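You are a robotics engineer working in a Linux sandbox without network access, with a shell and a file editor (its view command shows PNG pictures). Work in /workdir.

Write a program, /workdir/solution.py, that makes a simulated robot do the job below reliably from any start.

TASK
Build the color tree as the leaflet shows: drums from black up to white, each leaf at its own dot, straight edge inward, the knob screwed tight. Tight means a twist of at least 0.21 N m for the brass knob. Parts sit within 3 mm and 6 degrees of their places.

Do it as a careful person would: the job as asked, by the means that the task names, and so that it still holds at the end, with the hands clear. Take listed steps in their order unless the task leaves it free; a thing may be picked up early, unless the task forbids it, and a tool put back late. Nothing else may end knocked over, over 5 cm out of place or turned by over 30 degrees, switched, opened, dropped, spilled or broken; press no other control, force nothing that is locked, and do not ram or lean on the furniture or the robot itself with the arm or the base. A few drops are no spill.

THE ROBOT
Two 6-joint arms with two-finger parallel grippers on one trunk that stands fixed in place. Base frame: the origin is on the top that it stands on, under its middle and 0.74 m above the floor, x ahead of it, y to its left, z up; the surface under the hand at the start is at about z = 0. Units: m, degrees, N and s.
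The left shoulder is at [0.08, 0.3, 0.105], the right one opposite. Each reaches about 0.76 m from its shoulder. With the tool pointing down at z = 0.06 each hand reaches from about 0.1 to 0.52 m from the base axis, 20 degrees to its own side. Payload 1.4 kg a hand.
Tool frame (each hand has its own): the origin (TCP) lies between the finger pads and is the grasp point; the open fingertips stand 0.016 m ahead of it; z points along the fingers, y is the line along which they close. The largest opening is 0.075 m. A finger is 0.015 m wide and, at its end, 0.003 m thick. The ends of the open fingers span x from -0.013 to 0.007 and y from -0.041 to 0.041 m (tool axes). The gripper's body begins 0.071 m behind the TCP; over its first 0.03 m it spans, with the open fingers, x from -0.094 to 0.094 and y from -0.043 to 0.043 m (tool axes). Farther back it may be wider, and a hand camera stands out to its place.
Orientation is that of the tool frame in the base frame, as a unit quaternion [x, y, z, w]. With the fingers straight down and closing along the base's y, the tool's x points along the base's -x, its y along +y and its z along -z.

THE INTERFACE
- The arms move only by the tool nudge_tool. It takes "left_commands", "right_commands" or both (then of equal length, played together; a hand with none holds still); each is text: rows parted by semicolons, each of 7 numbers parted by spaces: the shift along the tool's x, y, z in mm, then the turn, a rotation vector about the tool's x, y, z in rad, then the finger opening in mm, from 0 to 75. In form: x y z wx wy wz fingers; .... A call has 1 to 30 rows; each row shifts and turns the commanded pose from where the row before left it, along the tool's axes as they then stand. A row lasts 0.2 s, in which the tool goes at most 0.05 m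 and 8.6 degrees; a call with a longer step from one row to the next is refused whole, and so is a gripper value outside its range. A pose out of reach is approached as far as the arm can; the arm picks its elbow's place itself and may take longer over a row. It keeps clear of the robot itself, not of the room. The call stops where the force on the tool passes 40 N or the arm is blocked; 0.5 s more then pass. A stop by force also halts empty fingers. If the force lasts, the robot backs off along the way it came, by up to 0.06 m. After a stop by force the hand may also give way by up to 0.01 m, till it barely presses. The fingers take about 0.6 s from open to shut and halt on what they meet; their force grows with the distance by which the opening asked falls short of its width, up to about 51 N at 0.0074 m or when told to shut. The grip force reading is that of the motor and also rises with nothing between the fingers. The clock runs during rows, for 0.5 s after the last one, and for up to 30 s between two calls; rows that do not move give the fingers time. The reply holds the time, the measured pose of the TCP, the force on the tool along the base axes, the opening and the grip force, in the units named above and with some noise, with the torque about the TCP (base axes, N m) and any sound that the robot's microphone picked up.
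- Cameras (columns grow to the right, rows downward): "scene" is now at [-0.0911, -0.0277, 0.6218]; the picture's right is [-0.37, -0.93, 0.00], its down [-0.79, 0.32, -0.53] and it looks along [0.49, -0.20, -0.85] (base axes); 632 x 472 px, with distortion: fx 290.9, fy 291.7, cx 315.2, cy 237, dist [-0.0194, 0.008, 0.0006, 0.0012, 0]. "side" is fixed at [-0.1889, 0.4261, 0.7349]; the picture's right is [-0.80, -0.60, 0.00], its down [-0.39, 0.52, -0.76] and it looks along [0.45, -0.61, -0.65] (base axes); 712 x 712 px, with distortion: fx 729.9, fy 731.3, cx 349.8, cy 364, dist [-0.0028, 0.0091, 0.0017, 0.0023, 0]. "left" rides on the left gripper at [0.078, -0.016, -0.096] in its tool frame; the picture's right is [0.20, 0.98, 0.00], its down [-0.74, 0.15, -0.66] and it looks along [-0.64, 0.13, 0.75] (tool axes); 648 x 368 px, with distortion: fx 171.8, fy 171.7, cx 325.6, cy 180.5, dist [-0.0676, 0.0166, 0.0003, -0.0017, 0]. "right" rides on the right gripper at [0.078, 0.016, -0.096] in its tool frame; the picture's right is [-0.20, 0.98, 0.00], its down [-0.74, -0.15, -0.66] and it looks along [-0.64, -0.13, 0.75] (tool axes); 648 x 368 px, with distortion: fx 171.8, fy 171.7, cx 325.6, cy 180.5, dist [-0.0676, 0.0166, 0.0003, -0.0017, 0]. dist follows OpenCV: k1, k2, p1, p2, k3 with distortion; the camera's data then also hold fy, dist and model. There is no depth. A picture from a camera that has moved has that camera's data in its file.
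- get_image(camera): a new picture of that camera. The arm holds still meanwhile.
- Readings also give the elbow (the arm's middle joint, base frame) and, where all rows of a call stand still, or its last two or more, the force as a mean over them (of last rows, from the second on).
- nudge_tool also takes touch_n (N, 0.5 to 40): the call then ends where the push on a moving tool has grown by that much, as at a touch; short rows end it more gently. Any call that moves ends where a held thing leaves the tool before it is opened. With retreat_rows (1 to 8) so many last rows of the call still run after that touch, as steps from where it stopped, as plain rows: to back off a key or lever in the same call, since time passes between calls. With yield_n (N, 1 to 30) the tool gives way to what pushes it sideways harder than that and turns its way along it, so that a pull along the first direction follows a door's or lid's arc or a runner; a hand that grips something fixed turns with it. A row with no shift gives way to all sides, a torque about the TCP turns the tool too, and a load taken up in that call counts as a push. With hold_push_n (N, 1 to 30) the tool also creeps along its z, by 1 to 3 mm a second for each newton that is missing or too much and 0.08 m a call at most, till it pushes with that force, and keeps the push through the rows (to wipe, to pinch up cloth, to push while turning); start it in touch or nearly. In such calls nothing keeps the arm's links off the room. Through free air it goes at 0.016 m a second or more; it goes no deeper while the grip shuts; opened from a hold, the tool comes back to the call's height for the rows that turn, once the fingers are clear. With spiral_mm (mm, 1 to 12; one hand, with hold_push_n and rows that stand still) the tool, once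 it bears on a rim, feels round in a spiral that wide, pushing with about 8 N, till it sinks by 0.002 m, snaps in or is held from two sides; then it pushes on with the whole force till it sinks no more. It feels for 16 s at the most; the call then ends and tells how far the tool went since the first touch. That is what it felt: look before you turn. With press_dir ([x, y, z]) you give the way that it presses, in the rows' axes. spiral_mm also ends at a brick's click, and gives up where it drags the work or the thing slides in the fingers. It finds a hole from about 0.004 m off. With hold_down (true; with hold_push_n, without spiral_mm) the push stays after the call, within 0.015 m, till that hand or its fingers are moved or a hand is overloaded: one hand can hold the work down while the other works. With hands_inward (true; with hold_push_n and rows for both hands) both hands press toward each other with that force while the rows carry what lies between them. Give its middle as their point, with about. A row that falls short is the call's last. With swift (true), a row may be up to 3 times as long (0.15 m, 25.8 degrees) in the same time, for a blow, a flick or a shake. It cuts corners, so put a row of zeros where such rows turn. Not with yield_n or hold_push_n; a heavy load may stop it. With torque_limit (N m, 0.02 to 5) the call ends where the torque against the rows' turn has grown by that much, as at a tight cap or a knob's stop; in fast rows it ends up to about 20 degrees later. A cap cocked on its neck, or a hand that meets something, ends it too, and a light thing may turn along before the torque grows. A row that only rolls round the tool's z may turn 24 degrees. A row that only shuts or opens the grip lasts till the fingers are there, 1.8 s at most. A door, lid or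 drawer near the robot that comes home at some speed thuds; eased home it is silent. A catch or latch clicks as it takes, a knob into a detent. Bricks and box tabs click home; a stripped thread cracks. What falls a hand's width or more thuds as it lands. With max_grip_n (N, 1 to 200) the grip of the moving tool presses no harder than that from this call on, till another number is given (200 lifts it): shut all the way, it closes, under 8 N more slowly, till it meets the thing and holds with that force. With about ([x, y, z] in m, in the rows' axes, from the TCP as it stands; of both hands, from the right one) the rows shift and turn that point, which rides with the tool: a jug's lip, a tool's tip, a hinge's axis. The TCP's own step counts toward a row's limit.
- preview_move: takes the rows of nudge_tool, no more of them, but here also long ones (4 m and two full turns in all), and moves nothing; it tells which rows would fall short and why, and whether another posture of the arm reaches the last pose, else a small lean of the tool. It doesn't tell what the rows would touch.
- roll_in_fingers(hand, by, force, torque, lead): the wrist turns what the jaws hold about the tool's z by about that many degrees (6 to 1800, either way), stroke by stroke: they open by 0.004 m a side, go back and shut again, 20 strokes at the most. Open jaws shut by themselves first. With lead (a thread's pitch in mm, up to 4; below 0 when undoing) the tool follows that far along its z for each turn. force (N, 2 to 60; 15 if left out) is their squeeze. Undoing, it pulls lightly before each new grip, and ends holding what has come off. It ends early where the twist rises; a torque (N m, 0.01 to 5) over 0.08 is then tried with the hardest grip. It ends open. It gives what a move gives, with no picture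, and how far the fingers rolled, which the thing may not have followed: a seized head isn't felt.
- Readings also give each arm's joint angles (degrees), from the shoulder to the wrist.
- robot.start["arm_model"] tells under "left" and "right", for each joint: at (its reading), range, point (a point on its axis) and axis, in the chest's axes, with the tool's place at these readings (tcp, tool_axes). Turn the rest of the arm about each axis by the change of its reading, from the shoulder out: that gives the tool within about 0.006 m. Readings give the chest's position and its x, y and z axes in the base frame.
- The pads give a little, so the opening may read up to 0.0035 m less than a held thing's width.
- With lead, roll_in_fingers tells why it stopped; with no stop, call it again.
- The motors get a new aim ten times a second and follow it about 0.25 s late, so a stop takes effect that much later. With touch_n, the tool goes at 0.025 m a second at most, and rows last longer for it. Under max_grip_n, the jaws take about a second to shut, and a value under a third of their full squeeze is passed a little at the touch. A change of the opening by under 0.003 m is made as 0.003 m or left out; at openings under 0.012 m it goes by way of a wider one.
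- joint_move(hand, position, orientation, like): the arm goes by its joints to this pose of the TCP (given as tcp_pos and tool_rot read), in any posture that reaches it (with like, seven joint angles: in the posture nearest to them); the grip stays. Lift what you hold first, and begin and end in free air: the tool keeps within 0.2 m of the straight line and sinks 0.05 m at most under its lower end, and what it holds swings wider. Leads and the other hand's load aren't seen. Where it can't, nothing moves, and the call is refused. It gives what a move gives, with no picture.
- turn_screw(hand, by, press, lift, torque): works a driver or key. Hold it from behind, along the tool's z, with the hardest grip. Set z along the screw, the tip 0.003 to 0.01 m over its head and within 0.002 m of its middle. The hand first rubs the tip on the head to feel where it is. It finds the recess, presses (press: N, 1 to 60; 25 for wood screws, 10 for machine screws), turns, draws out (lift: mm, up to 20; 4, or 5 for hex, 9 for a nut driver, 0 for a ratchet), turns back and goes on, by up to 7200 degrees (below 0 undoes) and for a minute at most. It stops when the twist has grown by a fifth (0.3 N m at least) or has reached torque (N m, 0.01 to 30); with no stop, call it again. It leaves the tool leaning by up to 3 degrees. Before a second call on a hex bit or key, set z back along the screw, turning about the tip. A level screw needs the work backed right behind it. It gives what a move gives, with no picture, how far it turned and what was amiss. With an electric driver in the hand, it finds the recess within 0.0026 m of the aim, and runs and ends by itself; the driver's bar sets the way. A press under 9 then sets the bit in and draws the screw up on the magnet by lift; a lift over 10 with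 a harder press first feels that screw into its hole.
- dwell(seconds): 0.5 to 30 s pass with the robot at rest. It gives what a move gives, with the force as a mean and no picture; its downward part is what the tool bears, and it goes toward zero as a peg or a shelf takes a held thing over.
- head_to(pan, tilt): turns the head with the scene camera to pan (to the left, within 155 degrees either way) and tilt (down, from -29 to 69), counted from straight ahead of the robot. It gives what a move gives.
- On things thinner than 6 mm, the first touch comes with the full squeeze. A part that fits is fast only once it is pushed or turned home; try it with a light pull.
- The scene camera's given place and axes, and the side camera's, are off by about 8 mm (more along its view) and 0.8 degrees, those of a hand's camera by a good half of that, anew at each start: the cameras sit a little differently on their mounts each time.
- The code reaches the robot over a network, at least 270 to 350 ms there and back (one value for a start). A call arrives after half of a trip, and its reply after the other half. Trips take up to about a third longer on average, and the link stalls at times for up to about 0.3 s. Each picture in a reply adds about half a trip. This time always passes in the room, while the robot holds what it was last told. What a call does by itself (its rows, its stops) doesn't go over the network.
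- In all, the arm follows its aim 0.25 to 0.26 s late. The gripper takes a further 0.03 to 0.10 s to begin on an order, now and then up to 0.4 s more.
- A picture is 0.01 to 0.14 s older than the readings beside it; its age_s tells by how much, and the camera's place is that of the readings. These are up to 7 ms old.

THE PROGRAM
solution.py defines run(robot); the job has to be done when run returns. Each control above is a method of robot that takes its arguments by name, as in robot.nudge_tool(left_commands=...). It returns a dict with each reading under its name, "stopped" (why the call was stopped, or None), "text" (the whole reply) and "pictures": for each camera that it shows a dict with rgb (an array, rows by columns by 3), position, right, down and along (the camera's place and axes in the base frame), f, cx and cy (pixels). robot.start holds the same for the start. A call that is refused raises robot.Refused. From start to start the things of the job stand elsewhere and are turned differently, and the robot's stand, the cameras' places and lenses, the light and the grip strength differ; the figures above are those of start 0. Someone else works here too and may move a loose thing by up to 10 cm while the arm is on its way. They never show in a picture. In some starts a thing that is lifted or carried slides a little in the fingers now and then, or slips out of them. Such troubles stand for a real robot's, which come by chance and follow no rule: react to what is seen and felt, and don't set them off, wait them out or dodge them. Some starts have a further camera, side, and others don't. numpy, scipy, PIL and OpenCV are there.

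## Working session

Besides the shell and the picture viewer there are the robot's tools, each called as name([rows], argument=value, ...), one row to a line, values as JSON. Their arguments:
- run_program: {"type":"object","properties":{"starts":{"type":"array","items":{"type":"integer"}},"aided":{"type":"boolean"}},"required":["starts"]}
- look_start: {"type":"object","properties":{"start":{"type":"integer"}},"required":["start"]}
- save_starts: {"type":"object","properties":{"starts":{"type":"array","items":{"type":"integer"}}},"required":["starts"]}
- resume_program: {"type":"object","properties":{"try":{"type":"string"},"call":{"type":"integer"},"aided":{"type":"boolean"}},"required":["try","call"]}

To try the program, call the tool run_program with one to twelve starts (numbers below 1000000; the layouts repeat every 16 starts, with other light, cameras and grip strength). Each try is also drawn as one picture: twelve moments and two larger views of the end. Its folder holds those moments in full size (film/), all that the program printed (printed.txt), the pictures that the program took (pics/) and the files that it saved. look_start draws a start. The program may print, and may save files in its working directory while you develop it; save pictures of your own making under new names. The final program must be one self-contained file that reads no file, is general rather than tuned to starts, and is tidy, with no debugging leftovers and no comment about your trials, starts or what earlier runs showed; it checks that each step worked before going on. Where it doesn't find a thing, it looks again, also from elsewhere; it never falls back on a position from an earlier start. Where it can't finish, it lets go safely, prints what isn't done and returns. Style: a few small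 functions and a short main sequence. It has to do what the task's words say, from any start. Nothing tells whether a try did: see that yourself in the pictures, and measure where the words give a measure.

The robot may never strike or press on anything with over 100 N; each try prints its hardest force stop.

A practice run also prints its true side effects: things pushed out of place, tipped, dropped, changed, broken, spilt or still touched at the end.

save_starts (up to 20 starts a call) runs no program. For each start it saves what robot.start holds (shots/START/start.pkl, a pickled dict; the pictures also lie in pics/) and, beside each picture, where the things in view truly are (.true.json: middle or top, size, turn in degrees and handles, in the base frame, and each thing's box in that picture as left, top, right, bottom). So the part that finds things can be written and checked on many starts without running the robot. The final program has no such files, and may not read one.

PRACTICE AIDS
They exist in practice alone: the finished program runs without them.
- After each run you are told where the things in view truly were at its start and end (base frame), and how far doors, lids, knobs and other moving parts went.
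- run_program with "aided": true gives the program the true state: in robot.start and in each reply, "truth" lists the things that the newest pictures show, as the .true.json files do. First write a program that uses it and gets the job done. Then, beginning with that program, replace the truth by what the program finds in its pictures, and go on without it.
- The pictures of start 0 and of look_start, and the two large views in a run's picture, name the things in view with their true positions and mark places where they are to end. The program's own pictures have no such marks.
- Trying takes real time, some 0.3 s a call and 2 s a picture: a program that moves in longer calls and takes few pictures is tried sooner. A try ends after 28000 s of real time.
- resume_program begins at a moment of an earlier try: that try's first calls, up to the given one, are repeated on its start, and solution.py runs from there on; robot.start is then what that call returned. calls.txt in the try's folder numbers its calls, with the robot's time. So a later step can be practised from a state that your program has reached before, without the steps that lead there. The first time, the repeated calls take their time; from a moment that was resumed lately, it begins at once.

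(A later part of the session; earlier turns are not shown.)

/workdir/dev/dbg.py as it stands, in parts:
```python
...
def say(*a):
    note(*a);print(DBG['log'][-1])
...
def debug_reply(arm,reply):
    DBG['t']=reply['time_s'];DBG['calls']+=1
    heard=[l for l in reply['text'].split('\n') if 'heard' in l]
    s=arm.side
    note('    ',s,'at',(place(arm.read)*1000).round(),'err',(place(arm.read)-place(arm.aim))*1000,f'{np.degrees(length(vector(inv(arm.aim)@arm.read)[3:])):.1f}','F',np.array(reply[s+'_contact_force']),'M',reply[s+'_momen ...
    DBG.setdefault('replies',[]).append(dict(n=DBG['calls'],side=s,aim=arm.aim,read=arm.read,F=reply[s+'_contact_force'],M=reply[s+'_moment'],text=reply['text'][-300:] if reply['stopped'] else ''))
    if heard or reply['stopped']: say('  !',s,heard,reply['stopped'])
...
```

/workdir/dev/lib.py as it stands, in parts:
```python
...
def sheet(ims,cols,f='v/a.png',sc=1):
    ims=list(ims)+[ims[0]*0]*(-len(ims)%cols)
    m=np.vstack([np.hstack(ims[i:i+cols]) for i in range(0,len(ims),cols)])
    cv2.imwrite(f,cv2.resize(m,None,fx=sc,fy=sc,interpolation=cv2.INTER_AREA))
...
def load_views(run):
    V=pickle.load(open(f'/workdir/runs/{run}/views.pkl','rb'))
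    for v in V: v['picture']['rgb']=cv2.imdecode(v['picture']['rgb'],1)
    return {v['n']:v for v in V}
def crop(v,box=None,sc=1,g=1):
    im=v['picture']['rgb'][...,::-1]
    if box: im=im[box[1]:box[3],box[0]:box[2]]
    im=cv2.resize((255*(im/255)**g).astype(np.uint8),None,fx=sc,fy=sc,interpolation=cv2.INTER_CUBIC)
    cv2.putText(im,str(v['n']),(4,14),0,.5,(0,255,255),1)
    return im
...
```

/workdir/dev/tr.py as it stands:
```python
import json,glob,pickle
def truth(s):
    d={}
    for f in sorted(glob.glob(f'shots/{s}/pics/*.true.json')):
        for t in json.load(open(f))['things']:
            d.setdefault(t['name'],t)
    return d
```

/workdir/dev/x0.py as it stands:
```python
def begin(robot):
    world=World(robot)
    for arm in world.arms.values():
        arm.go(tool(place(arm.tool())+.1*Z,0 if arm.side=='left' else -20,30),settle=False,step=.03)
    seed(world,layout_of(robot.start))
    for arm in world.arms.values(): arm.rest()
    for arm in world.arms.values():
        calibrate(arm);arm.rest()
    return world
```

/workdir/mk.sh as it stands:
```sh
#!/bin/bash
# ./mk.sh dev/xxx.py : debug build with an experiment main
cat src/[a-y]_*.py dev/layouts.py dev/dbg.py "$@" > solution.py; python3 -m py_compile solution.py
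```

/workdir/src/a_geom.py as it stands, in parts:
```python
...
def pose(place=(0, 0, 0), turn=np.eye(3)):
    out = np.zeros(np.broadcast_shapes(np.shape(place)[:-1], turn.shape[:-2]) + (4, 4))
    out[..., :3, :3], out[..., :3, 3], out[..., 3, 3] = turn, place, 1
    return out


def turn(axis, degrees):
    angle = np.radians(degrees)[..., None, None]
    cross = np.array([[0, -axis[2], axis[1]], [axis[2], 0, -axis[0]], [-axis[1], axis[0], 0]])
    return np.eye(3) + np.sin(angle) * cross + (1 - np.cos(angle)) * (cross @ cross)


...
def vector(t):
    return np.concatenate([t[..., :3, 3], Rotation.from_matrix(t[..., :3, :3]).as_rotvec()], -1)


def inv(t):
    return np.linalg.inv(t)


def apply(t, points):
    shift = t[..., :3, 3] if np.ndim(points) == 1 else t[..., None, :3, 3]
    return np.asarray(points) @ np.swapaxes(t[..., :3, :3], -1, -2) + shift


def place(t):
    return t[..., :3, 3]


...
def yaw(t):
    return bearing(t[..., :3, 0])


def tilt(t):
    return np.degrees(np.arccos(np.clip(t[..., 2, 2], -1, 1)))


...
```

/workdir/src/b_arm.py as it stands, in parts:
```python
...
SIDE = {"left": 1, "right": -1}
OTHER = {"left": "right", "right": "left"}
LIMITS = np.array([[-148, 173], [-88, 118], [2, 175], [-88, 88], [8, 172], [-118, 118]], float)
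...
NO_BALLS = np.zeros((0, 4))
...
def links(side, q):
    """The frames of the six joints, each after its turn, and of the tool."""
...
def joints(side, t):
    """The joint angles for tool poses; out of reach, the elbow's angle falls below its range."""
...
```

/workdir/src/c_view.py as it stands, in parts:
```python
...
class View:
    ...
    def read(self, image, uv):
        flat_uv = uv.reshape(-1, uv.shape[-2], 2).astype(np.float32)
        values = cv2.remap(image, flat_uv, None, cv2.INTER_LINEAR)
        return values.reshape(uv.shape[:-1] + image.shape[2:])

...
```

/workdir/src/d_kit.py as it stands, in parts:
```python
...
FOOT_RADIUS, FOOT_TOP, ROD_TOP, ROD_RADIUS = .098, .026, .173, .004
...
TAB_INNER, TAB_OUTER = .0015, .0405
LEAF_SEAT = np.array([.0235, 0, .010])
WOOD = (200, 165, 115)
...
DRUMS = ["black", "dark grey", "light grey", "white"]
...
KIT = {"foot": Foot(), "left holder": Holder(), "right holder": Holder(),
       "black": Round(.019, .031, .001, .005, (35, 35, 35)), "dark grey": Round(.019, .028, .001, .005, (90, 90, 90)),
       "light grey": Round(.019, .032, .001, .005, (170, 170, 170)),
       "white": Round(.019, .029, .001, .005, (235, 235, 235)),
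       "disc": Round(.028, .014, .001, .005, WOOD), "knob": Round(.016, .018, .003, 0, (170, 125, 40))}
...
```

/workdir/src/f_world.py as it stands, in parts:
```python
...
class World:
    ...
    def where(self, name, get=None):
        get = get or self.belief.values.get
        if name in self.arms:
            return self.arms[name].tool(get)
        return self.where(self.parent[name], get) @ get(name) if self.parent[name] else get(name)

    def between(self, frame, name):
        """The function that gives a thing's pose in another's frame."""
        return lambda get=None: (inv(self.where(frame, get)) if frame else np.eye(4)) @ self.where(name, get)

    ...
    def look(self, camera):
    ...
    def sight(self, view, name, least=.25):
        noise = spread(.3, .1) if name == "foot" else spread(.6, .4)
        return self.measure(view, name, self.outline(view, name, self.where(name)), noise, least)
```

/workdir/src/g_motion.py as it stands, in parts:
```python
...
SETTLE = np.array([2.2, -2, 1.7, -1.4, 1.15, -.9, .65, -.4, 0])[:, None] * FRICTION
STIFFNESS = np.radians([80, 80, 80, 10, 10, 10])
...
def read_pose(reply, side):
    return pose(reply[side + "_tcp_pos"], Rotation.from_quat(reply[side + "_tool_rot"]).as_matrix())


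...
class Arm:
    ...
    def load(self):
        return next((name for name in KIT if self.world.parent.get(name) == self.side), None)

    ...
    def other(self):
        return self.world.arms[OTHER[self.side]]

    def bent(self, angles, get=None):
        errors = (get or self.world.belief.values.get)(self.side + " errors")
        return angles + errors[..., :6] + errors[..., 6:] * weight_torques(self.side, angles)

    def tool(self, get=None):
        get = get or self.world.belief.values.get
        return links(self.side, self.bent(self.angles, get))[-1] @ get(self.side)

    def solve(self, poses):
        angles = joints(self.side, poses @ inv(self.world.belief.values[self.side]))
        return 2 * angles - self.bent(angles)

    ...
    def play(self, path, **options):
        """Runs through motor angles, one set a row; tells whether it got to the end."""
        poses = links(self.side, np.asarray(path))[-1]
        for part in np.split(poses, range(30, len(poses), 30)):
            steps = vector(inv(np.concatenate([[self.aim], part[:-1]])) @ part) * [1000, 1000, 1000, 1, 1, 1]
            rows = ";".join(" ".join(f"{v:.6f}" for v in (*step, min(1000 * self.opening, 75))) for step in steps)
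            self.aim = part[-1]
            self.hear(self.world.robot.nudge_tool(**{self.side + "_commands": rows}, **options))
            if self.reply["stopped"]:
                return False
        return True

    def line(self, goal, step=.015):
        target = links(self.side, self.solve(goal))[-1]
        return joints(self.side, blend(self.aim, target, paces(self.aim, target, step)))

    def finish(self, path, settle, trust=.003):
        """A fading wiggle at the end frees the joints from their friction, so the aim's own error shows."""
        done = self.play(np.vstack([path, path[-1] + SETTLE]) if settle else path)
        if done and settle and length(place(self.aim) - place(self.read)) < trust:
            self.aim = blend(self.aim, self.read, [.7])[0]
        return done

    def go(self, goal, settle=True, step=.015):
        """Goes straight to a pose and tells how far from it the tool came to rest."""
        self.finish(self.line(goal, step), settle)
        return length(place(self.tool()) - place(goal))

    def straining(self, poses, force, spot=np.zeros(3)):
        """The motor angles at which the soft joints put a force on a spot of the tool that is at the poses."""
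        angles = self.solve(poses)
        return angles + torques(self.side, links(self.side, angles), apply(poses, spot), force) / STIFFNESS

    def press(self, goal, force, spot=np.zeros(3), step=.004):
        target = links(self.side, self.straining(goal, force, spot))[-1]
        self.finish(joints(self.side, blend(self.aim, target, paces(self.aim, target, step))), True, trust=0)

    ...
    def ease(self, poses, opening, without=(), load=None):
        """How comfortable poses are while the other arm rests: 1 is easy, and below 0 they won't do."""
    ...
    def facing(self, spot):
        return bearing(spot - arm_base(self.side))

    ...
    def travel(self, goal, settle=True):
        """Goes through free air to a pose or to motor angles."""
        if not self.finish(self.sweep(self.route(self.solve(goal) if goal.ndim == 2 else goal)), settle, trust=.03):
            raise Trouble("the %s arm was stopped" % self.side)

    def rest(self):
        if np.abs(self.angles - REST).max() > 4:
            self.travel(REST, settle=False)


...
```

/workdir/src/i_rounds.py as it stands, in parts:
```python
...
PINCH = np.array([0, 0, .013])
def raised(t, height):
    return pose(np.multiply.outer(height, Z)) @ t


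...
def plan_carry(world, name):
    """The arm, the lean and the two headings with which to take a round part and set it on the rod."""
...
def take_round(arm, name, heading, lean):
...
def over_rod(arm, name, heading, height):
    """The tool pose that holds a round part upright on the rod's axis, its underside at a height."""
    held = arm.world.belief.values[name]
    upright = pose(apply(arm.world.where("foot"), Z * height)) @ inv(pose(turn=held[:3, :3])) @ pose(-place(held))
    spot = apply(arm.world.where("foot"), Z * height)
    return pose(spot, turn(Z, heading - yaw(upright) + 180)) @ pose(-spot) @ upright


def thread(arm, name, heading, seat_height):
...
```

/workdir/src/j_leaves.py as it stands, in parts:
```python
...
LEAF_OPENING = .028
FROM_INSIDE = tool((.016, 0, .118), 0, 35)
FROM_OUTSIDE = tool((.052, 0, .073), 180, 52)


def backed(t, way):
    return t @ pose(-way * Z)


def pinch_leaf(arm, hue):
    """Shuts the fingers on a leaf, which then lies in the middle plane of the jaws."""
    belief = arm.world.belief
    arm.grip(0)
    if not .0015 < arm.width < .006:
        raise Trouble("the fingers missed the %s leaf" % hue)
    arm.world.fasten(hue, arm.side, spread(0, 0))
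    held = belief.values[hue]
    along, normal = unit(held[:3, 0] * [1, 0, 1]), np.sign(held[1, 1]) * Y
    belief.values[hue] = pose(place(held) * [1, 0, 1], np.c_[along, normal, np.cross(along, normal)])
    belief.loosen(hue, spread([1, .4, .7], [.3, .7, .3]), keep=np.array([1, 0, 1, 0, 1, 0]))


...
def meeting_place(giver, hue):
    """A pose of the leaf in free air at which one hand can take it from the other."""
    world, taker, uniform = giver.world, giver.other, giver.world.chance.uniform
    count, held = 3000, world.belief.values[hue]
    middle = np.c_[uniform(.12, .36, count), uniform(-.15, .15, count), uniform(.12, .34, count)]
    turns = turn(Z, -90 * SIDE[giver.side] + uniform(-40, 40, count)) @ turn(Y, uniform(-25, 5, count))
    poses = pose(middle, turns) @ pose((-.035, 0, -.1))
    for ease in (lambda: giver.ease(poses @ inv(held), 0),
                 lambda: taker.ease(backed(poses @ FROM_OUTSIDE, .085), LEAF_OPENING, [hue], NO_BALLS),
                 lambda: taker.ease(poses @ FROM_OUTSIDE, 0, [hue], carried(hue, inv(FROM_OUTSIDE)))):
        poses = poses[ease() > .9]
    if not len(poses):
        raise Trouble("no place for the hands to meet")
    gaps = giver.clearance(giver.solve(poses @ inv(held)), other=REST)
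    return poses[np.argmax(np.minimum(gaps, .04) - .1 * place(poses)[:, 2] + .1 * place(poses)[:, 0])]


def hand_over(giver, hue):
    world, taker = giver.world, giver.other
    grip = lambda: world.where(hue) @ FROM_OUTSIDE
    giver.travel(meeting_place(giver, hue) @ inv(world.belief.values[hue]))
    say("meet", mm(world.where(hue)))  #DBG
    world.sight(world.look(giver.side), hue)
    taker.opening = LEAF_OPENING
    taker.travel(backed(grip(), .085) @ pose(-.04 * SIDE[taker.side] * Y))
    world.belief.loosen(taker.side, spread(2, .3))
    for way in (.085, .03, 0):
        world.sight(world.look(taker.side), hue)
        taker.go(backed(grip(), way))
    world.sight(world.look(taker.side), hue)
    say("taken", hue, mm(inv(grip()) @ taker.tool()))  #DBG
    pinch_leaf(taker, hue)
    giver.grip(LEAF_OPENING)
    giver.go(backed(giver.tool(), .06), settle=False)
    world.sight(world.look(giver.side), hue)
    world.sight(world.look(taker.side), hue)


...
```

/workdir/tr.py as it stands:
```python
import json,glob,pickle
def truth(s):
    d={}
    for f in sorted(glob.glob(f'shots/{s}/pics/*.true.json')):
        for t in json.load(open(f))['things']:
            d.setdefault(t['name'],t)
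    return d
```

```bash
cd /workdir && sed -n 44,62p runs/010_start1/log.txt | cut -c1-200; sed -n 70,96p runs/010_start1/log.txt | cut -c1-200; sed -n 148,152p runs/010_start1/calls.txt | cut -c1-400; cat > /tmp/a.py <<'E'
exec(open('dev/lib.py').read())
V=load_views('010_start1')
ims=[crop(V[n],(174,60,474,360),2,.7) for n in (49,51,52)]+[crop(V[n],(174,20,474,320),2,.8) for n in (26,30,35)]
sheet(ims,3)
E
python3 /tmp/a.py
```

```text
[103s c33]      left at [360.  31. 164.] err [-1.   1.1  1.2] 0.1 F [-1.2 -0.1 -0.6] M [-0.01, 0.01, 0.02] w 0.030 0.100
[105s c34]      left at [360.  30. 165.] err [-0.4 -1.3  0.5] 0.4 F [-0.2 -0.1 -0.8] M [0.04, 0.0, 0.0] w 0.008 57.800
[109s c35]      left at [359.  29. 166.] err [ -8.2   1.4 -24.2] 4.8 F [-0.6 -0.1 -6.4] M [-0.26, -0.08, 0.05] w 0.008 58.000
[109s c35] lift 4 [-1.2 -1.4  2.3  0.1  1.1  0.8]
[112s c36]      left at [359.  28. 166.] err [-13.2   2.6 -34.9] 7.4 F [ -0.6   0.4 -10.3] M [-0.12, -0.16, 0.02] w 0.008 57.800
[112s c36] lift 6.922 [-1.6 -1.7  2.8 -0.2  1.2  0.7]
[116s c37]      left at [357.  28. 168.] err [-18.6   3.1 -44.4] 10.3 F [ -0.2   0.5 -10.9] M [-0.03, 0.11, -0.02] w 0.008 57.500
[116s c37] lift 9.693 [-2.8 -2.3  4.1  0.   1.4 -0. ]
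[119s c38]      left at [358.  26. 170.] err [-20.9   2.2 -51.1] 11.7 F [ -0.4  -0.3 -13.5] M [-0.04, 0.09, 0.03] w 0.008 58.000
[119s c38] lift 12.050 [-1.9 -4.   7.  -0.8  1.   0.2]
[126s c40]      left at [360.  28. 184.] err [ -7.8  18.9 -46.6] 11.4 F [ -2.2   1.1 -14.6] M [0.07, 0.02, 0.01] w 0.008 58.300
[129s c41]      left at [363.  29. 183.] err [ -6.1  17.4 -53.3] 12.2 F [ -1.2  -0.9 -13.9] M [0.05, 0.04, 0.03] w 0.008 58.200
[129s c41] swung 13.561 [-2.5 -4.  13.  -1.   0.6 -0.6]
[136s c43]      left at [359.  36. 171.] err [-6.2  2.8  0.9] 1.2 F [-1.3  0.   2.4] M [0.04, -0.14, 0.0] w 0.008 57.700
[136s c43] set 13.561 [-6.   2.9  0.8  0.7  0.9 -0.3]
[138s c44]      left at [362.  35. 171.] err [-3.6  1.7  1.6] 0.5 F [ 0.3 -0.7  0.7] M [0.04, -0.02, 0.01] w 0.030 0.100
[139s c45]      left at [360.  34. 208.] err [-1.9 -0.7  1.1] 0.7 F [-2.4  0.1 -2.4] M [-0.02, -0.01, -0.02] w 0.030 0.000
[139s c46]   fit 14 l foot 0.49/97  inn [-2.8  7.5 -0.7  0.1  0.2 -0.4]  vs truth [ 5.9 -5.1 -1.2] [ 0.2  0.2 -0.7] tilt 0
[139s c46] turned [362.9  19.5  -0.    0.    0.1  57.3] [0.356, 0.025, 0.087, 58.0, 0]
[158s c52]      right at [ 446. -288.  124.] err [ 0.  -0.3 -0.6] 0.2 F [0.  0.5 0.3] M [-0.02, 0.01, 0.03] w 0.028 0.100
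[158s c53]   fit 17 r teal 0.50/65  inn [ 0.7  1.  -1.5  0.2  0.5  0.1]  vs truth [ 7.9  1.1 -0.6] [ 4.7  0.4 -0.1] tilt 5
[158s c53] grip teal [ 1.1 -0.6 -1.1  0.2 -0.3  0. ]
[161s c54]      right at [ 446. -288.  124.] err [-0.1  0.4 -0.2] 0.3 F [0.6 0.4 1. ] M [0.03, 0.0, 0.01] w 0.003 58.300
[163s c55]      right at [ 446. -287.  154.] err [-0.4  0.6 -5.6] 0.4 F [-0.2  0.7 -1. ] M [-0.02, -0.03, 0.0] w 0.003 58.200
[165s c56]      right at [ 391. -288.  184.] err [4.9 0.6 0.1] 0.9 F [ 1.  -0.9  0.7] M [0.01, -0.02, 0.01] w 0.003 58.200
[165s c57]   fit 18 r teal 0.57/51  inn [-0.2  0.3 -0.2 -0.   0.1 -0.1]  vs truth [ 6.9  0.7 -0.1] [ 4.7  0.  -0.3] tilt 5
[173s c58]      right at [ 304. -130.  179.] err [-0.7 -0.6 -1.5] 0.4 F [-0.1  0.1  0.1] M [0.0, 0.0, 0.01] w 0.003 58.000
[173s c58] meet [ 308.7 -123.5   59.7   10.    -8.3   98.2]
[173s c59]   fit 19 r teal 0.44/51  inn [ 0.2  0.1 -0.  -0.1  0.2 -0.5]  vs truth [ 5.3 10.8 -4.5] [  0.2 -11.1  -0.9] tilt 10
[180s c60]      left at [253. -30. 201.] err [-0.5 -1.2  0.1] 0.2 F [-1.1  0.  -0.6] M [-0.03, 0.0, 0.04] w 0.030 0.000
[180s c61]   fit 20 l teal 0.46/58  inn [-1.9  2.7  0.8  0.4  1.  -0.4]  vs truth [ 3.4  9.3 -3.8] [  0.6 -10.3  -1. ] tilt 10
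[184s c62]      left at [292. -22. 202.] err [ 0.8 -0.1  0.8] 0.2 F [-0.4  0.9 -0.1] M [0.01, -0.05, -0.01] w 0.030 0.100
[184s c63]   fit 21 l teal 0.39/70  inn [-0.8  1.  -0.3 -0.   0.2 -0.3]  vs truth [ 4.4 10.4 -4.5] [  0.3 -10.6  -0.9] tilt 10
[188s c64]      left at [298. -56. 158.] err [ 0.5  0.9 -1.9] 0.2 F [-0.1  0.2 -0.8] M [-0.01, 0.01, 0.0] w 0.030 0.000
[188s c65]   fit 22 l teal 0.41/71  inn [-0.8  1.7  0.2 -0.   0.2 -0.2]  vs truth [ 3.6  9.9 -4.1] [  0.4 -10.5  -0.9] tilt 10
[192s c66]      left at [300. -76. 137.] err [-0.6  0.6 -0.1] 0.5 F [0.  0.3 0.2] M [-0.01, 0.02, 0.01] w 0.030 0.100
[192s c67]   fit 23 l teal 0.40/63  inn [-0.8  0.5  0.4 -0.1  0.4 -0. ]  vs truth [ 4.5 10.6 -3.9] [  0.3 -10.1  -0.9] tilt 10
[192s c67] taken teal [ 0.1 -0.6 -1.1 -0.1  0.5 -0.3]
[195s c68]      left at [299. -74. 136.] err [-0.7  1.7 -0.7] 0.6 F [-0.5  0.1  0.4] M [0.0, -0.03, -0.11] w 0.003 58.600
[196s c69]      right at [ 304. -130.  179.] err [-0.6 -0.7 -0.6] 0.4 F [ 0.5 -0.2  0.3] M [-0.02, 0.02, 0.01] w 0.028 0.000
[198s c70]      right at [ 308. -157.  206.] err [ -2.8  15.2 -15. ] 0.7 F [-1.4  0.6 -1.3] M [-0.04, -0.05, 0.0] w 0.028 0.000
[198s c71]   fit 24 r teal 0.40/67  inn [-1.1 -0.4 -1.  -0.1  0.  -0.1]  vs truth [ 4.5 10.4 -5.3] [  0.6 -10.2  -0.6] tilt 10
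[198s c72]   fit 25 l teal 0.44/38  inn [-0.5 -0.2  0.4 -0.2  0.3  0.1]  vs truth [ 4.6 10.  -4.1] [ 0.5 -9.8 -0.4] tilt 10
[206s c73]      right at [ 227. -164.  175.] err [ -1.7  15.6 -12.2] 0.7 F [-1.   1.   0.4] M [-0.02, -0.02, 0.01] w 0.028 0.000
[208s c74]      right at [ 228. -163.  176.] err [ -1.9  15.3 -13.8] 0.7 F [-0.7  0.7 -0.1] M [-0.02, -0.02, 0.0] w 0.028 0.000
[208s c74] face on 0.930
148 396.2 s get_image
149 399.6 s nudge_tool
150 400.1 s get_image
151 406.9 s nudge_tool
```

View /workdir/v/a.png

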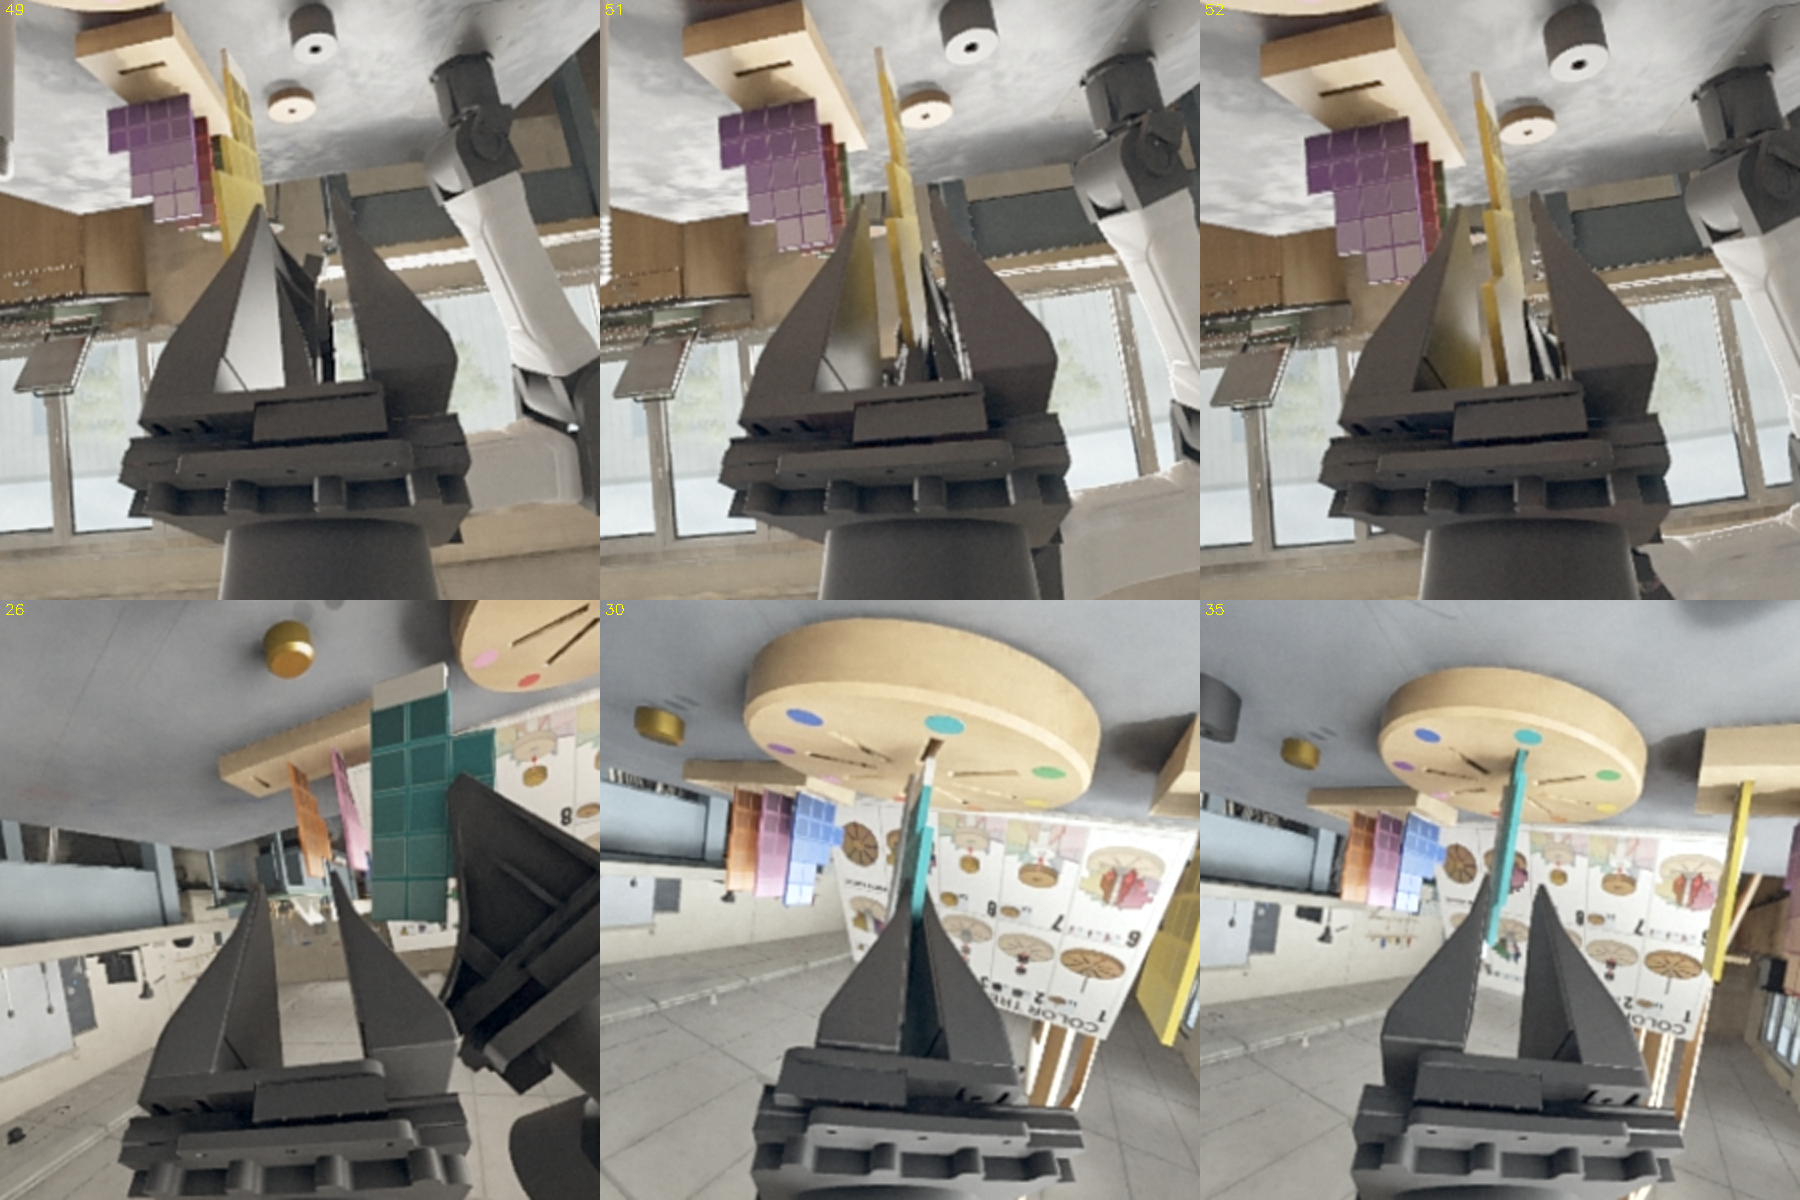

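```bash
cd /workdir
python3 - <<'E'
p='src/g_motion.py';s=open(p).read()
s=s.replace("poses = links(self.side, np.asarray(path))[-1]\n        for part","poses = links(self.side, np.clip(path, *LIMITS.T))[-1]\n        for part")
open(p,'w').write(s)
p='src/d_kit.py';s=open(p).read()
s=s.replace("[.0235, 0, .010]","[.024, 0, .012]")
open(p,'w').write(s)
p='src/j_leaves.py';s=open(p).read()
s=s.replace('''FROM_OUTSIDE = tool((.052, 0, .073), 180, 52)
''','')
s=s.replace('''def pinch_leaf(''','''def from_outside(hue):
    """The grip on a leaf's stepped side, with no corner so deep in the jaws that it blocks them."""
    grip = tool((.052, 0, .073), 180, 52)
    return backed(grip, max(0, -apply(inv(grip), KIT[hue].corners)[:, 2].min() - .046))


def pinch_leaf(''')
s=s.replace("FROM_OUTSIDE","from_outside(hue)")
s=s.replace('''    for ease in (lambda: giver.ease(poses @ inv(held), 0),
''','''    for ease in (lambda: giver.ease(poses @ inv(held), 0),
                 lambda: giver.ease(backed(poses @ inv(held), .05), LEAF_OPENING, [hue], NO_BALLS),
''')
s=s.replace("giver.go(backed(giver.tool(), .06), settle=False)","giver.go(backed(giver.tool(), .05), settle=False)")
open(p,'w').write(s)
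p='dev/dbg.py';s=open(p).read()
s=s.replace("text=reply['text'][-300:] if reply['stopped'] else ''","text=reply['text'][:1500]")
open(p,'w').write(s)
E
cat > dev/x3.py <<'E'
@guarded
def run(robot):
    world=begin(robot)
    z=FOOT_TOP
    for name in DRUMS+['disc']:
        arm,lean,take,give=plan_carry(world,name)
        world.arms[OTHER[arm.side]].rest()
        take_round(arm,name,take,lean)
        thread(arm,name,give,z);z+=KIT[name].height
    name='knob'
    arm,lean,take,give=plan_carry(world,name)
    lean=30
    say(name,arm.side,lean,take,give)
    arm.other.rest()
    take_round(arm,name,take,lean)
    mid=arm.facing(place(world.where('foot')))
    say('ease',[ (h,float(arm.ease(over_rod(arm,name,mid+h,.175)[None],.05,['foot','disc']+DRUMS)[0].round(1))) for h in range(-80,81,20)])
    h0,h1=mid+45,mid-45
    arm.travel(over_rod(arm,name,h0,ROD_TOP+.025))
    for height in (.006,.004):
        view=world.look(arm.side);world.sight(view,'foot');world.sight(view,name)
        arm.go(over_rod(arm,name,h0,ROD_TOP+height))
    def rep(w):
        r=arm.reply;T=inv(pose(place(world.where('foot'))))@world.where(name)
        say(w,(place(T)*1000),f'tilt {tilt(T):.1f} lag {yaw(arm.read@inv(arm.aim)):.1f} Mz',r[arm.side+'_moment'][2],'Fz',r[arm.side+'_contact_force'][2])
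    rep('over')
    spot=place(world.belief.values[name])
    arm.press(over_rod(arm,name,h0,ROD_TOP-.003),-1.5*Z,spot);rep('on');world.look(arm.side)
    for k in range(40):
        height=place(world.between('foot',name)())[2]
        path=arm.straining(np.array([over_rod(arm,name,h,height) for h in np.linspace(h0,h1,19)]),-1.5*Z,spot)
        arm.play(arm.line(links(arm.side,arm.bent(path[0]))[-1]@world.belief.values[arm.side]))
        done=arm.play(np.vstack([path,path[-1:]]),torque_limit=.3);rep(f'turn{k}')
        if not done: break
        arm.press(over_rod(arm,name,h1,place(world.between('foot',name)())[2]),0*Z)
        height=place(world.between('foot',name)())[2]
        arm.grip(.045)
        arm.finish(arm.solve(np.array([over_rod(arm,name,h,height) for h in np.linspace(h1,h0,15)])),True)
        if k%4==0:
            v=world.look(arm.side);say('truth',v.truth.get('brass knob'),v.truth.get('color tree foot'))
        arm.grip(0)
    v=world.look(arm.side);say('truth',v.truth.get('brass knob'),v.truth.get('color tree foot'))
    say(arm.reply['text'][:400])
    arm.grip(.05)
    arm.go(raised(arm.tool(),.04));arm.rest()
    world.look('scene')
E
./mk.sh dev/x0.py dev/x3.py
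```

```text
(no output)
```

run_program(starts=[1], aided=true)

```text
start 1: the program ran to its end; ended at 871 s after 323 calls; force stops 0; side effects: none; picture: runs/011_start1/film.png
truly, at the start (base frame, m): color tree foot middle [0.361, 0.021, 0.087], turned 168.0 degrees; black drum middle [0.231, -0.156, 0.016], turned 64.0 degrees; dark grey drum middle [0.227, 0.193, 0.014], turned -80.0 degrees; light grey drum middle [0.145, -0.219, 0.016], turned 146.0 degrees; white drum middle [0.188, 0.12, 0.015], turned -34.0 degrees; green hue leaf middle [0.386, 0.323, 0.075], turned 2.0 degrees; red hue leaf middle [0.387, 0.277, 0.076], turned 2.0 degrees; purple hue leaf middle [0.389, 0.231, 0.076], turned 2.0 degrees; yellow hue leaf middle [0.391, 0.185, 0.075], turned 2.0 degrees; blue hue leaf middle [0.472, -0.14, 0.076], turned -1.0 degrees; pink hue leaf middle [0.472, -0.186, 0.075], turned -1.0 degrees; orange hue leaf middle [0.471, -0.232, 0.075], turned -1.0 degrees; teal hue leaf middle [0.46, -0.283, 0.075], turned -1.0 degrees; top disc middle [0.256, 0.312, 0.007], turned 62.0 degrees; brass knob middle [0.313, -0.173, 0.009], turned -155.0 degrees; leaf holder middle [0.367, 0.253, 0.012], turned -88.0 degrees
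truly, at the end (base frame, m): color tree foot middle [0.361, 0.021, 0.087], turned 168.0 degrees; black drum middle [0.361, 0.021, 0.041], turned 88.0 degrees; dark grey drum middle [0.361, 0.022, 0.071], turned -87.0 degrees; light grey drum middle [0.361, 0.022, 0.101], turned -144.0 degrees; white drum middle [0.361, 0.022, 0.131], turned -115.0 degrees; green hue leaf middle [0.386, 0.323, 0.075], turned 2.0 degrees; red hue leaf middle [0.387, 0.277, 0.076], turned 2.0 degrees; purple hue leaf middle [0.389, 0.231, 0.076], turned 2.0 degrees; yellow hue leaf middle [0.391, 0.185, 0.075], turned 2.0 degrees; blue hue leaf middle [0.472, -0.14, 0.076], turned -1.0 degrees; pink hue leaf middle [0.472, -0.186, 0.075], turned -1.0 degrees; orange hue leaf middle [0.471, -0.232, 0.075], turned -1.0 degrees; teal hue leaf middle [0.46, -0.283, 0.075], turned -1.0 degrees; top disc middle [0.361, 0.022, 0.153], turned 47.0 degrees; brass knob middle [0.361, 0.021, 0.169], turned -159.0 degrees; leaf holder middle [0.367, 0.253, 0.012], turned -88.0 degrees
0.361, 0.021, 0.087, 168.0, 0]
[495s c200] turn5 [ -0.1   0.4 166.1] tilt 0.2 lag 0.4 Mz 0.030 Fz 1.200
[514s c206] turn6 [  0.3   0.2 163.4] tilt 0.0 lag 0.6 Mz 0.030 Fz 0.500
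[533s c212] turn7 [  0.1  -0.1 163.7] tilt 0.3 lag 1.0 Mz 0.060 Fz -0.100
[551s c218] turn8 [  0.1   1.3 163.3] tilt 0.1 lag 0.7 Mz 0.010 Fz -0.400
[562s c222] truth [0.361, 0.021, 0.174, 170.0, 0] [0.361, 0.021, 0.087, 168.0, 0]
[571s c225] turn9 [  0.1   0.3 162.4] tilt 0.1 lag 0.7 Mz 0.010 Fz -0.200
[589s c231] turn10 [  0.1  -0.2 161.8] tilt 0.3 lag 1.3 Mz 0.000 Fz 0.300
[608s c237] turn11 [  0.5  -0.4 161.9] tilt 0.3 lag 1.0 Mz 0.070 Fz 0.300
[627s c243] turn12 [ -0.   -1.8 160.6] tilt 0.1 lag 0.6 Mz 0.030 Fz 0.000
[637s c247] truth [0.361, 0.021, 0.172, 169.0, 0] [0.361, 0.021, 0.087, 168.0, 0]
[646s c250] turn13 [ -0.    1.4 159. ] tilt 0.2 lag 1.1 Mz 0.000 Fz -0.400
[665s c256] turn14 [  0.1   0.4 157.5] tilt 0.1 lag 0.7 Mz 0.030 Fz -0.900
[684s c262] turn15 [  0.    0.2 158.1] tilt 0.2 lag 0.8 Mz 0.060 Fz -0.400
[703s c268] turn16 [  0.3  -0.5 157. ] tilt 0.1 lag 1.1 Mz 0.050 Fz -0.300
[714s c272] truth [0.361, 0.021, 0.171, 169.0, 0] [0.361, 0.021, 0.087, 168.0, 0]
[723s c275] turn17 [  0.1  -0.5 157.1] tilt 0.2 lag 0.5 Mz 0.010 Fz -0.200
[742s c281] turn18 [ -0.    0.4 157.4] tilt 0.1 lag 1.0 Mz 0.030 Fz -0.600
[761s c287] turn19 [  0.2  -0.9 157.2] tilt 0.3 lag 0.8 Mz 0.010 Fz 0.100
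[780s c293] turn20 [ -0.2  -0.2 157.2] tilt 0.1 lag 1.0 Mz 0.040 Fz 0.000
[791s c297] truth [0.361, 0.021, 0.17, 169.0, 0] [0.361, 0.021, 0.087, 168.0, 0]
[801s c300] turn21 [ -0.5   0.4 157. ] tilt 0.2 lag 1.0 Mz 0.100 Fz -0.500
[820s c306] turn22 [ -0.1  -0.3 157. ] tilt 0.4 lag 1.2 Mz 0.040 Fz -0.600
[840s c312] turn23 [ -0.2  -1.  156.9] tilt 0.2 lag 1.0 Mz 0.130 Fz -0.300
[860s c318]   ! left [] stopped in row 14 (left hand): the torque grew by the amount asked; the commanded pose is now the measured one
[860s c318] turn24 [  0.9  -1.2 157.1] tilt 0.7 lag 0.0 Mz 0.010 Fz -0.200
[860s c319] truth [0.361, 0.021, 0.169, -159.0, 0] [0.361, 0.021, 0.087, 168.0, 0]
[860s c319] time_s: 859.9
left_tcp_pos: [0.3623, 0.0317, 0.1725]
left_tool_rot: [0.451, 0.855, -0.143, 0.212]
left_contact_force: [-0.5, 0.8, -0.2]
left_moment: [0.1, -0.39, 0.01]
left_gripper_width: 0.0304
left_grip_force: 58.6
left_joint angles: [38.5, 13.6, 0.0, 80.3, 58.6, 78.7, -14.4]
left_elbow: [0.1241, 0.2491, 0.362]
right_tcp_pos: [0.2302, -0.3626, 0.3823]
right_tool_rot: [0.15, 0.83, -0.094, 0.529]

[870s c323] cpu 11.682
```

```bash
cd /workdir && grep -v "^\[[0-9]*s c[0-9]*\]    \|  fit" runs/011_start1/log.txt | sed -n '/knob/,$p' | head -24 | cut -c1-230; grep -n "turn23" -B3 -A12 runs/011_start1/log.txt | cut -c1-200 | head -24; python3 - <<'E'
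import pickle
R=pickle.load(open('runs/011_start1/replies.pkl','rb'))
print([r for r in R if r['n']==318][0]['text'])
E
```

```text
[357s c150] knob left 30 -61.212 -42.314
[374s c157] grip knob 0.031 [-0.9 -0.   1.1  0.  -0.2  0.1]
[376s c159] ease [(-80, -2.2), (-60, -0.1), (-40, 1.0), (-20, 1.0), (0, 1.0), (20, 1.0), (40, 1.0), (60, -0.1), (80, -2.2)]
[390s c164] over [ -0.2   0.4 176.2] tilt 0.2 lag -0.0 Mz 0.030 Fz -0.300
[393s c165] on [ -0.9   0.  166. ] tilt 0.8 lag -0.0 Mz 0.000 Fz -0.800
[400s c168] turn0 [ -0.3   0.7 165.3] tilt 0.3 lag 0.8 Mz 0.030 Fz 1.300
[410s c172] truth [0.361, 0.021, 0.176, 178.0, 0] [0.361, 0.021, 0.087, 168.0, 0]
[419s c175] turn1 [  0.3  -1.2 167. ] tilt 0.6 lag 1.0 Mz 0.060 Fz 0.000
[438s c181] turn2 [  0.6  -1.4 166.9] tilt 0.2 lag 0.7 Mz 0.040 Fz 0.100
[457s c187] turn3 [  0.    1.7 166.7] tilt 0.4 lag 0.6 Mz 0.070 Fz 0.600
[476s c193] turn4 [  0.4  -1.4 165.9] tilt 0.3 lag 0.7 Mz 0.020 Fz 0.400
[486s c197] truth [0.361, 0.021, 0.175, 173.0, 0] [0.361, 0.021, 0.087, 168.0, 0]
[495s c200] turn5 [ -0.1   0.4 166.1] tilt 0.2 lag 0.4 Mz 0.030 Fz 1.200
[514s c206] turn6 [  0.3   0.2 163.4] tilt 0.0 lag 0.6 Mz 0.030 Fz 0.500
[533s c212] turn7 [  0.1  -0.1 163.7] tilt 0.3 lag 1.0 Mz 0.060 Fz -0.100
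[551s c218] turn8 [  0.1   1.3 163.3] tilt 0.1 lag 0.7 Mz 0.010 Fz -0.400
[562s c222] truth [0.361, 0.021, 0.174, 170.0, 0] [0.361, 0.021, 0.087, 168.0, 0]
[571s c225] turn9 [  0.1   0.3 162.4] tilt 0.1 lag 0.7 Mz 0.010 Fz -0.200
[589s c231] turn10 [  0.1  -0.2 161.8] tilt 0.3 lag 1.3 Mz 0.000 Fz 0.300
[608s c237] turn11 [  0.5  -0.4 161.9] tilt 0.3 lag 1.0 Mz 0.070 Fz 0.300
[627s c243] turn12 [ -0.   -1.8 160.6] tilt 0.1 lag 0.6 Mz 0.030 Fz 0.000
[637s c247] truth [0.361, 0.021, 0.172, 169.0, 0] [0.361, 0.021, 0.087, 168.0, 0]
[646s c250] turn13 [ -0.    1.4 159. ] tilt 0.2 lag 1.1 Mz 0.000 Fz -0.400
[665s c256] turn14 [  0.1   0.4 157.5] tilt 0.1 lag 0.7 Mz 0.030 Fz -0.900
360-[833s c310]      left at [360.  30. 172.] err [-0.3 -0.3  0.1] 0.2 F [0.2 0.2 0.6] M [0.02, 0.0, -0.01] w 0.030 57.800
361-[834s c311]      left at [359.  30. 172.] err [ 1.8 -1.3  4.7] 1.4 F [-0.1  0.   2.4] M [0.02, 0.01, 0.03] w 0.030 58.500
362-[840s c312]      left at [363.  32. 175.] err [ 0.6 -3.4  4. ] 1.5 F [-1.5  0.3 -0.3] M [-0.19, 0.07, 0.13] w 0.030 58.100
363:[840s c312] turn23 [ -0.2  -1.  156.9] tilt 0.2 lag 1.0 Mz 0.130 Fz -0.300
364-[843s c313]      left at [363.  32. 175.] err [-0.8 -1.2  0.2] 0.7 F [ 0.8 -0.8  3. ] M [0.01, -0.1, 0.08] w 0.030 57.400
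365-[845s c314]      left at [364.  32. 175.] err [-0.1 -1.   0.5] 0.3 F [-0.5  1.2  0.7] M [-0.01, -0.01, 0.02] w 0.045 0.100
366-[851s c315]      left at [360.  29. 172.] err [ 0.4 -0.9  0.4] 0.2 F [-0.1  0.1 -0.6] M [0.05, -0.01, 0.01] w 0.045 0.000
367-[853s c316]      left at [360.  30. 172.] err [0.  0.8 0.1] 0.3 F [ 1.3 -0.1  0.2] M [0.07, 0.09, 0.05] w 0.030 57.900
368-[854s c317]      left at [360.  31. 172.] err [ 3.1 -0.4  4.7] 1.3 F [-0.6  0.  -0.3] M [-0.15, -0.17, 0.02] w 0.030 58.100
369-[860s c318]      left at [362.  32. 172.] err [-0.4 -3.8  2. ] 30.5 F [-0.5  0.8 -0.2] M [0.1, -0.39, 0.01] w 0.030 58.600
370-[860s c318]   ! left [] stopped in row 14 (left hand): the torque grew by the amount asked; the commanded pose is now the measured one
371-[860s c318] turn24 [  0.9  -1.2 157.1] tilt 0.7 lag 0.0 Mz 0.010 Fz -0.200
372-[860s c319] truth [0.361, 0.021, 0.169, -159.0, 0] [0.361, 0.021, 0.087, 168.0, 0]
373-[860s c319] time_s: 859.9
374-left_tcp_pos: [0.3623, 0.0317, 0.1725]
375-left_tool_rot: [0.451, 0.855, -0.143, 0.212]
time_s: 859.9
left_tcp_pos: [0.3623, 0.0317, 0.1725]
left_tool_rot: [0.451, 0.855, -0.143, 0.212]
left_contact_force: [-0.5, 0.8, -0.2]
left_moment: [0.1, -0.39, 0.01]
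left_gripper_width: 0.0304
left_grip_force: 58.6
left_joint angles: [38.5, 13.6, 0.0, 80.3, 58.6, 78.7, -14.4]
left_elbow: [0.1241, 0.2491, 0.362]
right_tcp_pos: [0.2302, -0.3626, 0.3823]
right_tool_rot: [0.15, 0.83, -0.094, 0.529]
right_contact_force: [-0.1, 1.2, -0.4]
right_moment: [-0.01, 0.02, 0.01]
right_gripper_width: 0.0502
right_grip_force: 0.1
right_joint angles: [-20.1, -39.7, 0.0, 84.8, 70.0, 90.1, 0.2]
right_elbow: [-0.0799, -0.2488, 0.308]
left joints allow a turn about the tool's z of: [100.0, -130.0]
chest position: [0.0001, -0.0, 0.105]
chest axes: [[1.0, 0.0, 0.0], [0.0, 1.0, 0.0], [0.0, 0.0, 1.0]]
head pan, tilt: [-8.1, 49.1]
stopped in row 14 (left hand): the torque grew by the amount asked; the commanded pose is now the measured one
```

```bash
cd /workdir
cat > dev/x4.py <<'E'
def run(robot):
    s='left';aim=read_pose(robot.start,s);first=aim
    def play(path):
        nonlocal aim
        part=links(s,np.asarray(path))[-1]
        steps=vector(inv(np.concatenate([[aim],part[:-1]]))@part)*[1000,1000,1000,1,1,1]
        aim=part[-1]
        return robot.nudge_tool(left_commands=";".join(" ".join(f"{v:.6f}" for v in (*st,0)) for st in steps))
    axes=(-SIDE[s]*Z,Y,Y,Y,-SIDE[s]*X,-SIDE[s]*Z)
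    c=apply(first,PINCH);at=first
    for M in (0,.1,.2,.2,.3,.3,.4,.4,.5,.5,.6,.6,.8,.8,1,1,1.3,1.3,1.6,0):
        q=joints(s,at);fr=links(s,q);ax=np.array([f[2,:3]@a for f,a in zip(fr,axes)])
        g=q-M*ax/STIFFNESS
        r=play(np.vstack([(g+joints(s,aim))/2,g+SETTLE*.7,g,g,g]))
        rd=read_pose(r,s);ang=yaw(rd@inv(first))
        at=pose(c,turn(Z,ang))@pose(-c)@first
        tq=(g-joints(s,rd))*STIFFNESS
        J=np.array([np.r_[np.cross(f[:3,:3]@a,c-place(f)),f[:3,:3]@a] for f,a in zip(fr,axes)])
        w=np.linalg.solve(J,tq)
        t={x['name']:x['yaw'] for x in robot.get_image(camera=s)['truth']}
        print(M,f'ang {ang:.1f} est {w[5]:.2f} read',r[s+'_moment'][2],t.get('brass knob'),t.get('color tree foot'),r['stopped'],[l for l in r['text'].split('\n') if 'heard' in l])
E
./mk.sh dev/x4.py
```

```text
(no output)
```

resume_program(try="011_start1", call=318, aided=true)

```text
start 1: the program ran to its end; ended at 942 s after 40 calls; force stops 0; side effects: ct knob is still touched; picture: runs/012_start1/film.png
truly, at the start (base frame, m): color tree foot middle [0.361, 0.021, 0.087], turned 168.0 degrees; black drum middle [0.231, -0.156, 0.016], turned 64.0 degrees; dark grey drum middle [0.227, 0.193, 0.014], turned -80.0 degrees; light grey drum middle [0.145, -0.219, 0.016], turned 146.0 degrees; white drum middle [0.188, 0.12, 0.015], turned -34.0 degrees; green hue leaf middle [0.386, 0.323, 0.075], turned 2.0 degrees; red hue leaf middle [0.387, 0.277, 0.076], turned 2.0 degrees; purple hue leaf middle [0.389, 0.231, 0.076], turned 2.0 degrees; yellow hue leaf middle [0.391, 0.185, 0.075], turned 2.0 degrees; blue hue leaf middle [0.472, -0.14, 0.076], turned -1.0 degrees; pink hue leaf middle [0.472, -0.186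, 0.075], turned -1.0 degrees; orange hue leaf middle [0.471, -0.232, 0.075], turned -1.0 degrees; teal hue leaf middle [0.46, -0.283, 0.075], turned -1.0 degrees; top disc middle [0.256, 0.312, 0.007], turned 62.0 degrees; brass knob middle [0.313, -0.173, 0.009], turned -155.0 degrees; leaf holder middle [0.367, 0.253, 0.012], turned -88.0 degrees
truly, at the end (base frame, m): color tree foot middle [0.359, 0.012, 0.087], turned 161.0 degrees; black drum middle [0.358, 0.012, 0.041], turned 80.0 degrees; dark grey drum middle [0.358, 0.012, 0.071], turned -95.0 degrees; light grey drum middle [0.359, 0.012, 0.101], turned -152.0 degrees; white drum middle [0.358, 0.012, 0.131], turned -124.0 degrees; green hue leaf middle [0.386, 0.323, 0.075], turned 2.0 degrees; red hue leaf middle [0.387, 0.277, 0.076], turned 2.0 degrees; purple hue leaf middle [0.389, 0.231, 0.076], turned 2.0 degrees; yellow hue leaf middle [0.391, 0.185, 0.075], turned 2.0 degrees; blue hue leaf middle [0.472, -0.14, 0.076], turned -1.0 degrees; pink hue leaf middle [0.472, -0.186, 0.075], turned -1.0 degrees; orange hue leaf middle [0.471, -0.232, 0.075], turned -1.0 degrees; teal hue leaf middle [0.46, -0.283, 0.075], turned -1.0 degrees; top disc middle [0.359, 0.012, 0.153], turned 38.0 degrees; brass knob middle [0.359, 0.012, 0.169], turned 173.0 degrees; leaflet middle [0.634, 0.01, 0.133], turned -90.0 degrees
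0 ang 0.0 est 0.00 read 0.07 -159.0 168.0 None []
0.1 ang -0.1 est -0.09 read 0.01 -159.0 168.0 None []
0.2 ang -0.1 est -0.05 read 0.09 -159.0 168.0 None []
0.2 ang -0.3 est -0.02 read 0.13 -159.0 168.0 None []
0.3 ang -0.3 est -0.18 read 0.17 -159.0 168.0 None []
0.3 ang -0.4 est -0.13 read 0.16 -159.0 168.0 None []
0.4 ang -0.9 est -0.39 read 0.09 -159.0 168.0 None []
0.4 ang -1.1 est -0.23 read 0.2 -159.0 168.0 None []
0.5 ang -1.1 est -0.38 read 0.33 -159.0 168.0 None []
0.5 ang -2.0 est -0.24 read 0.1 -160.0 168.0 None []
0.6 ang -3.4 est -0.17 read 0.08 -162.0 168.0 None []
0.6 ang -4.6 est -0.18 read 0.11 -163.0 168.0 None []
0.8 ang -6.6 est -0.36 read 0.16 -165.0 168.0 None []
0.8 ang -8.6 est -0.18 read 0.09 -167.0 168.0 None []
1 ang -11.2 est -0.25 read 0.1 -169.0 168.0 None []
1 ang -13.9 est -0.67 read 0.1 -172.0 167.0 None []
1.3 ang -18.1 est -0.26 read 0.18 -176.0 165.0 None []
1.3 ang -22.6 est -0.37 read 0.18 180.0 164.0 None []
1.6 ang -28.7 est -0.40 read 0.06 173.0 161.0 None []
0 ang -28.4 est -0.56 read 0.14 173.0 161.0 None []
```

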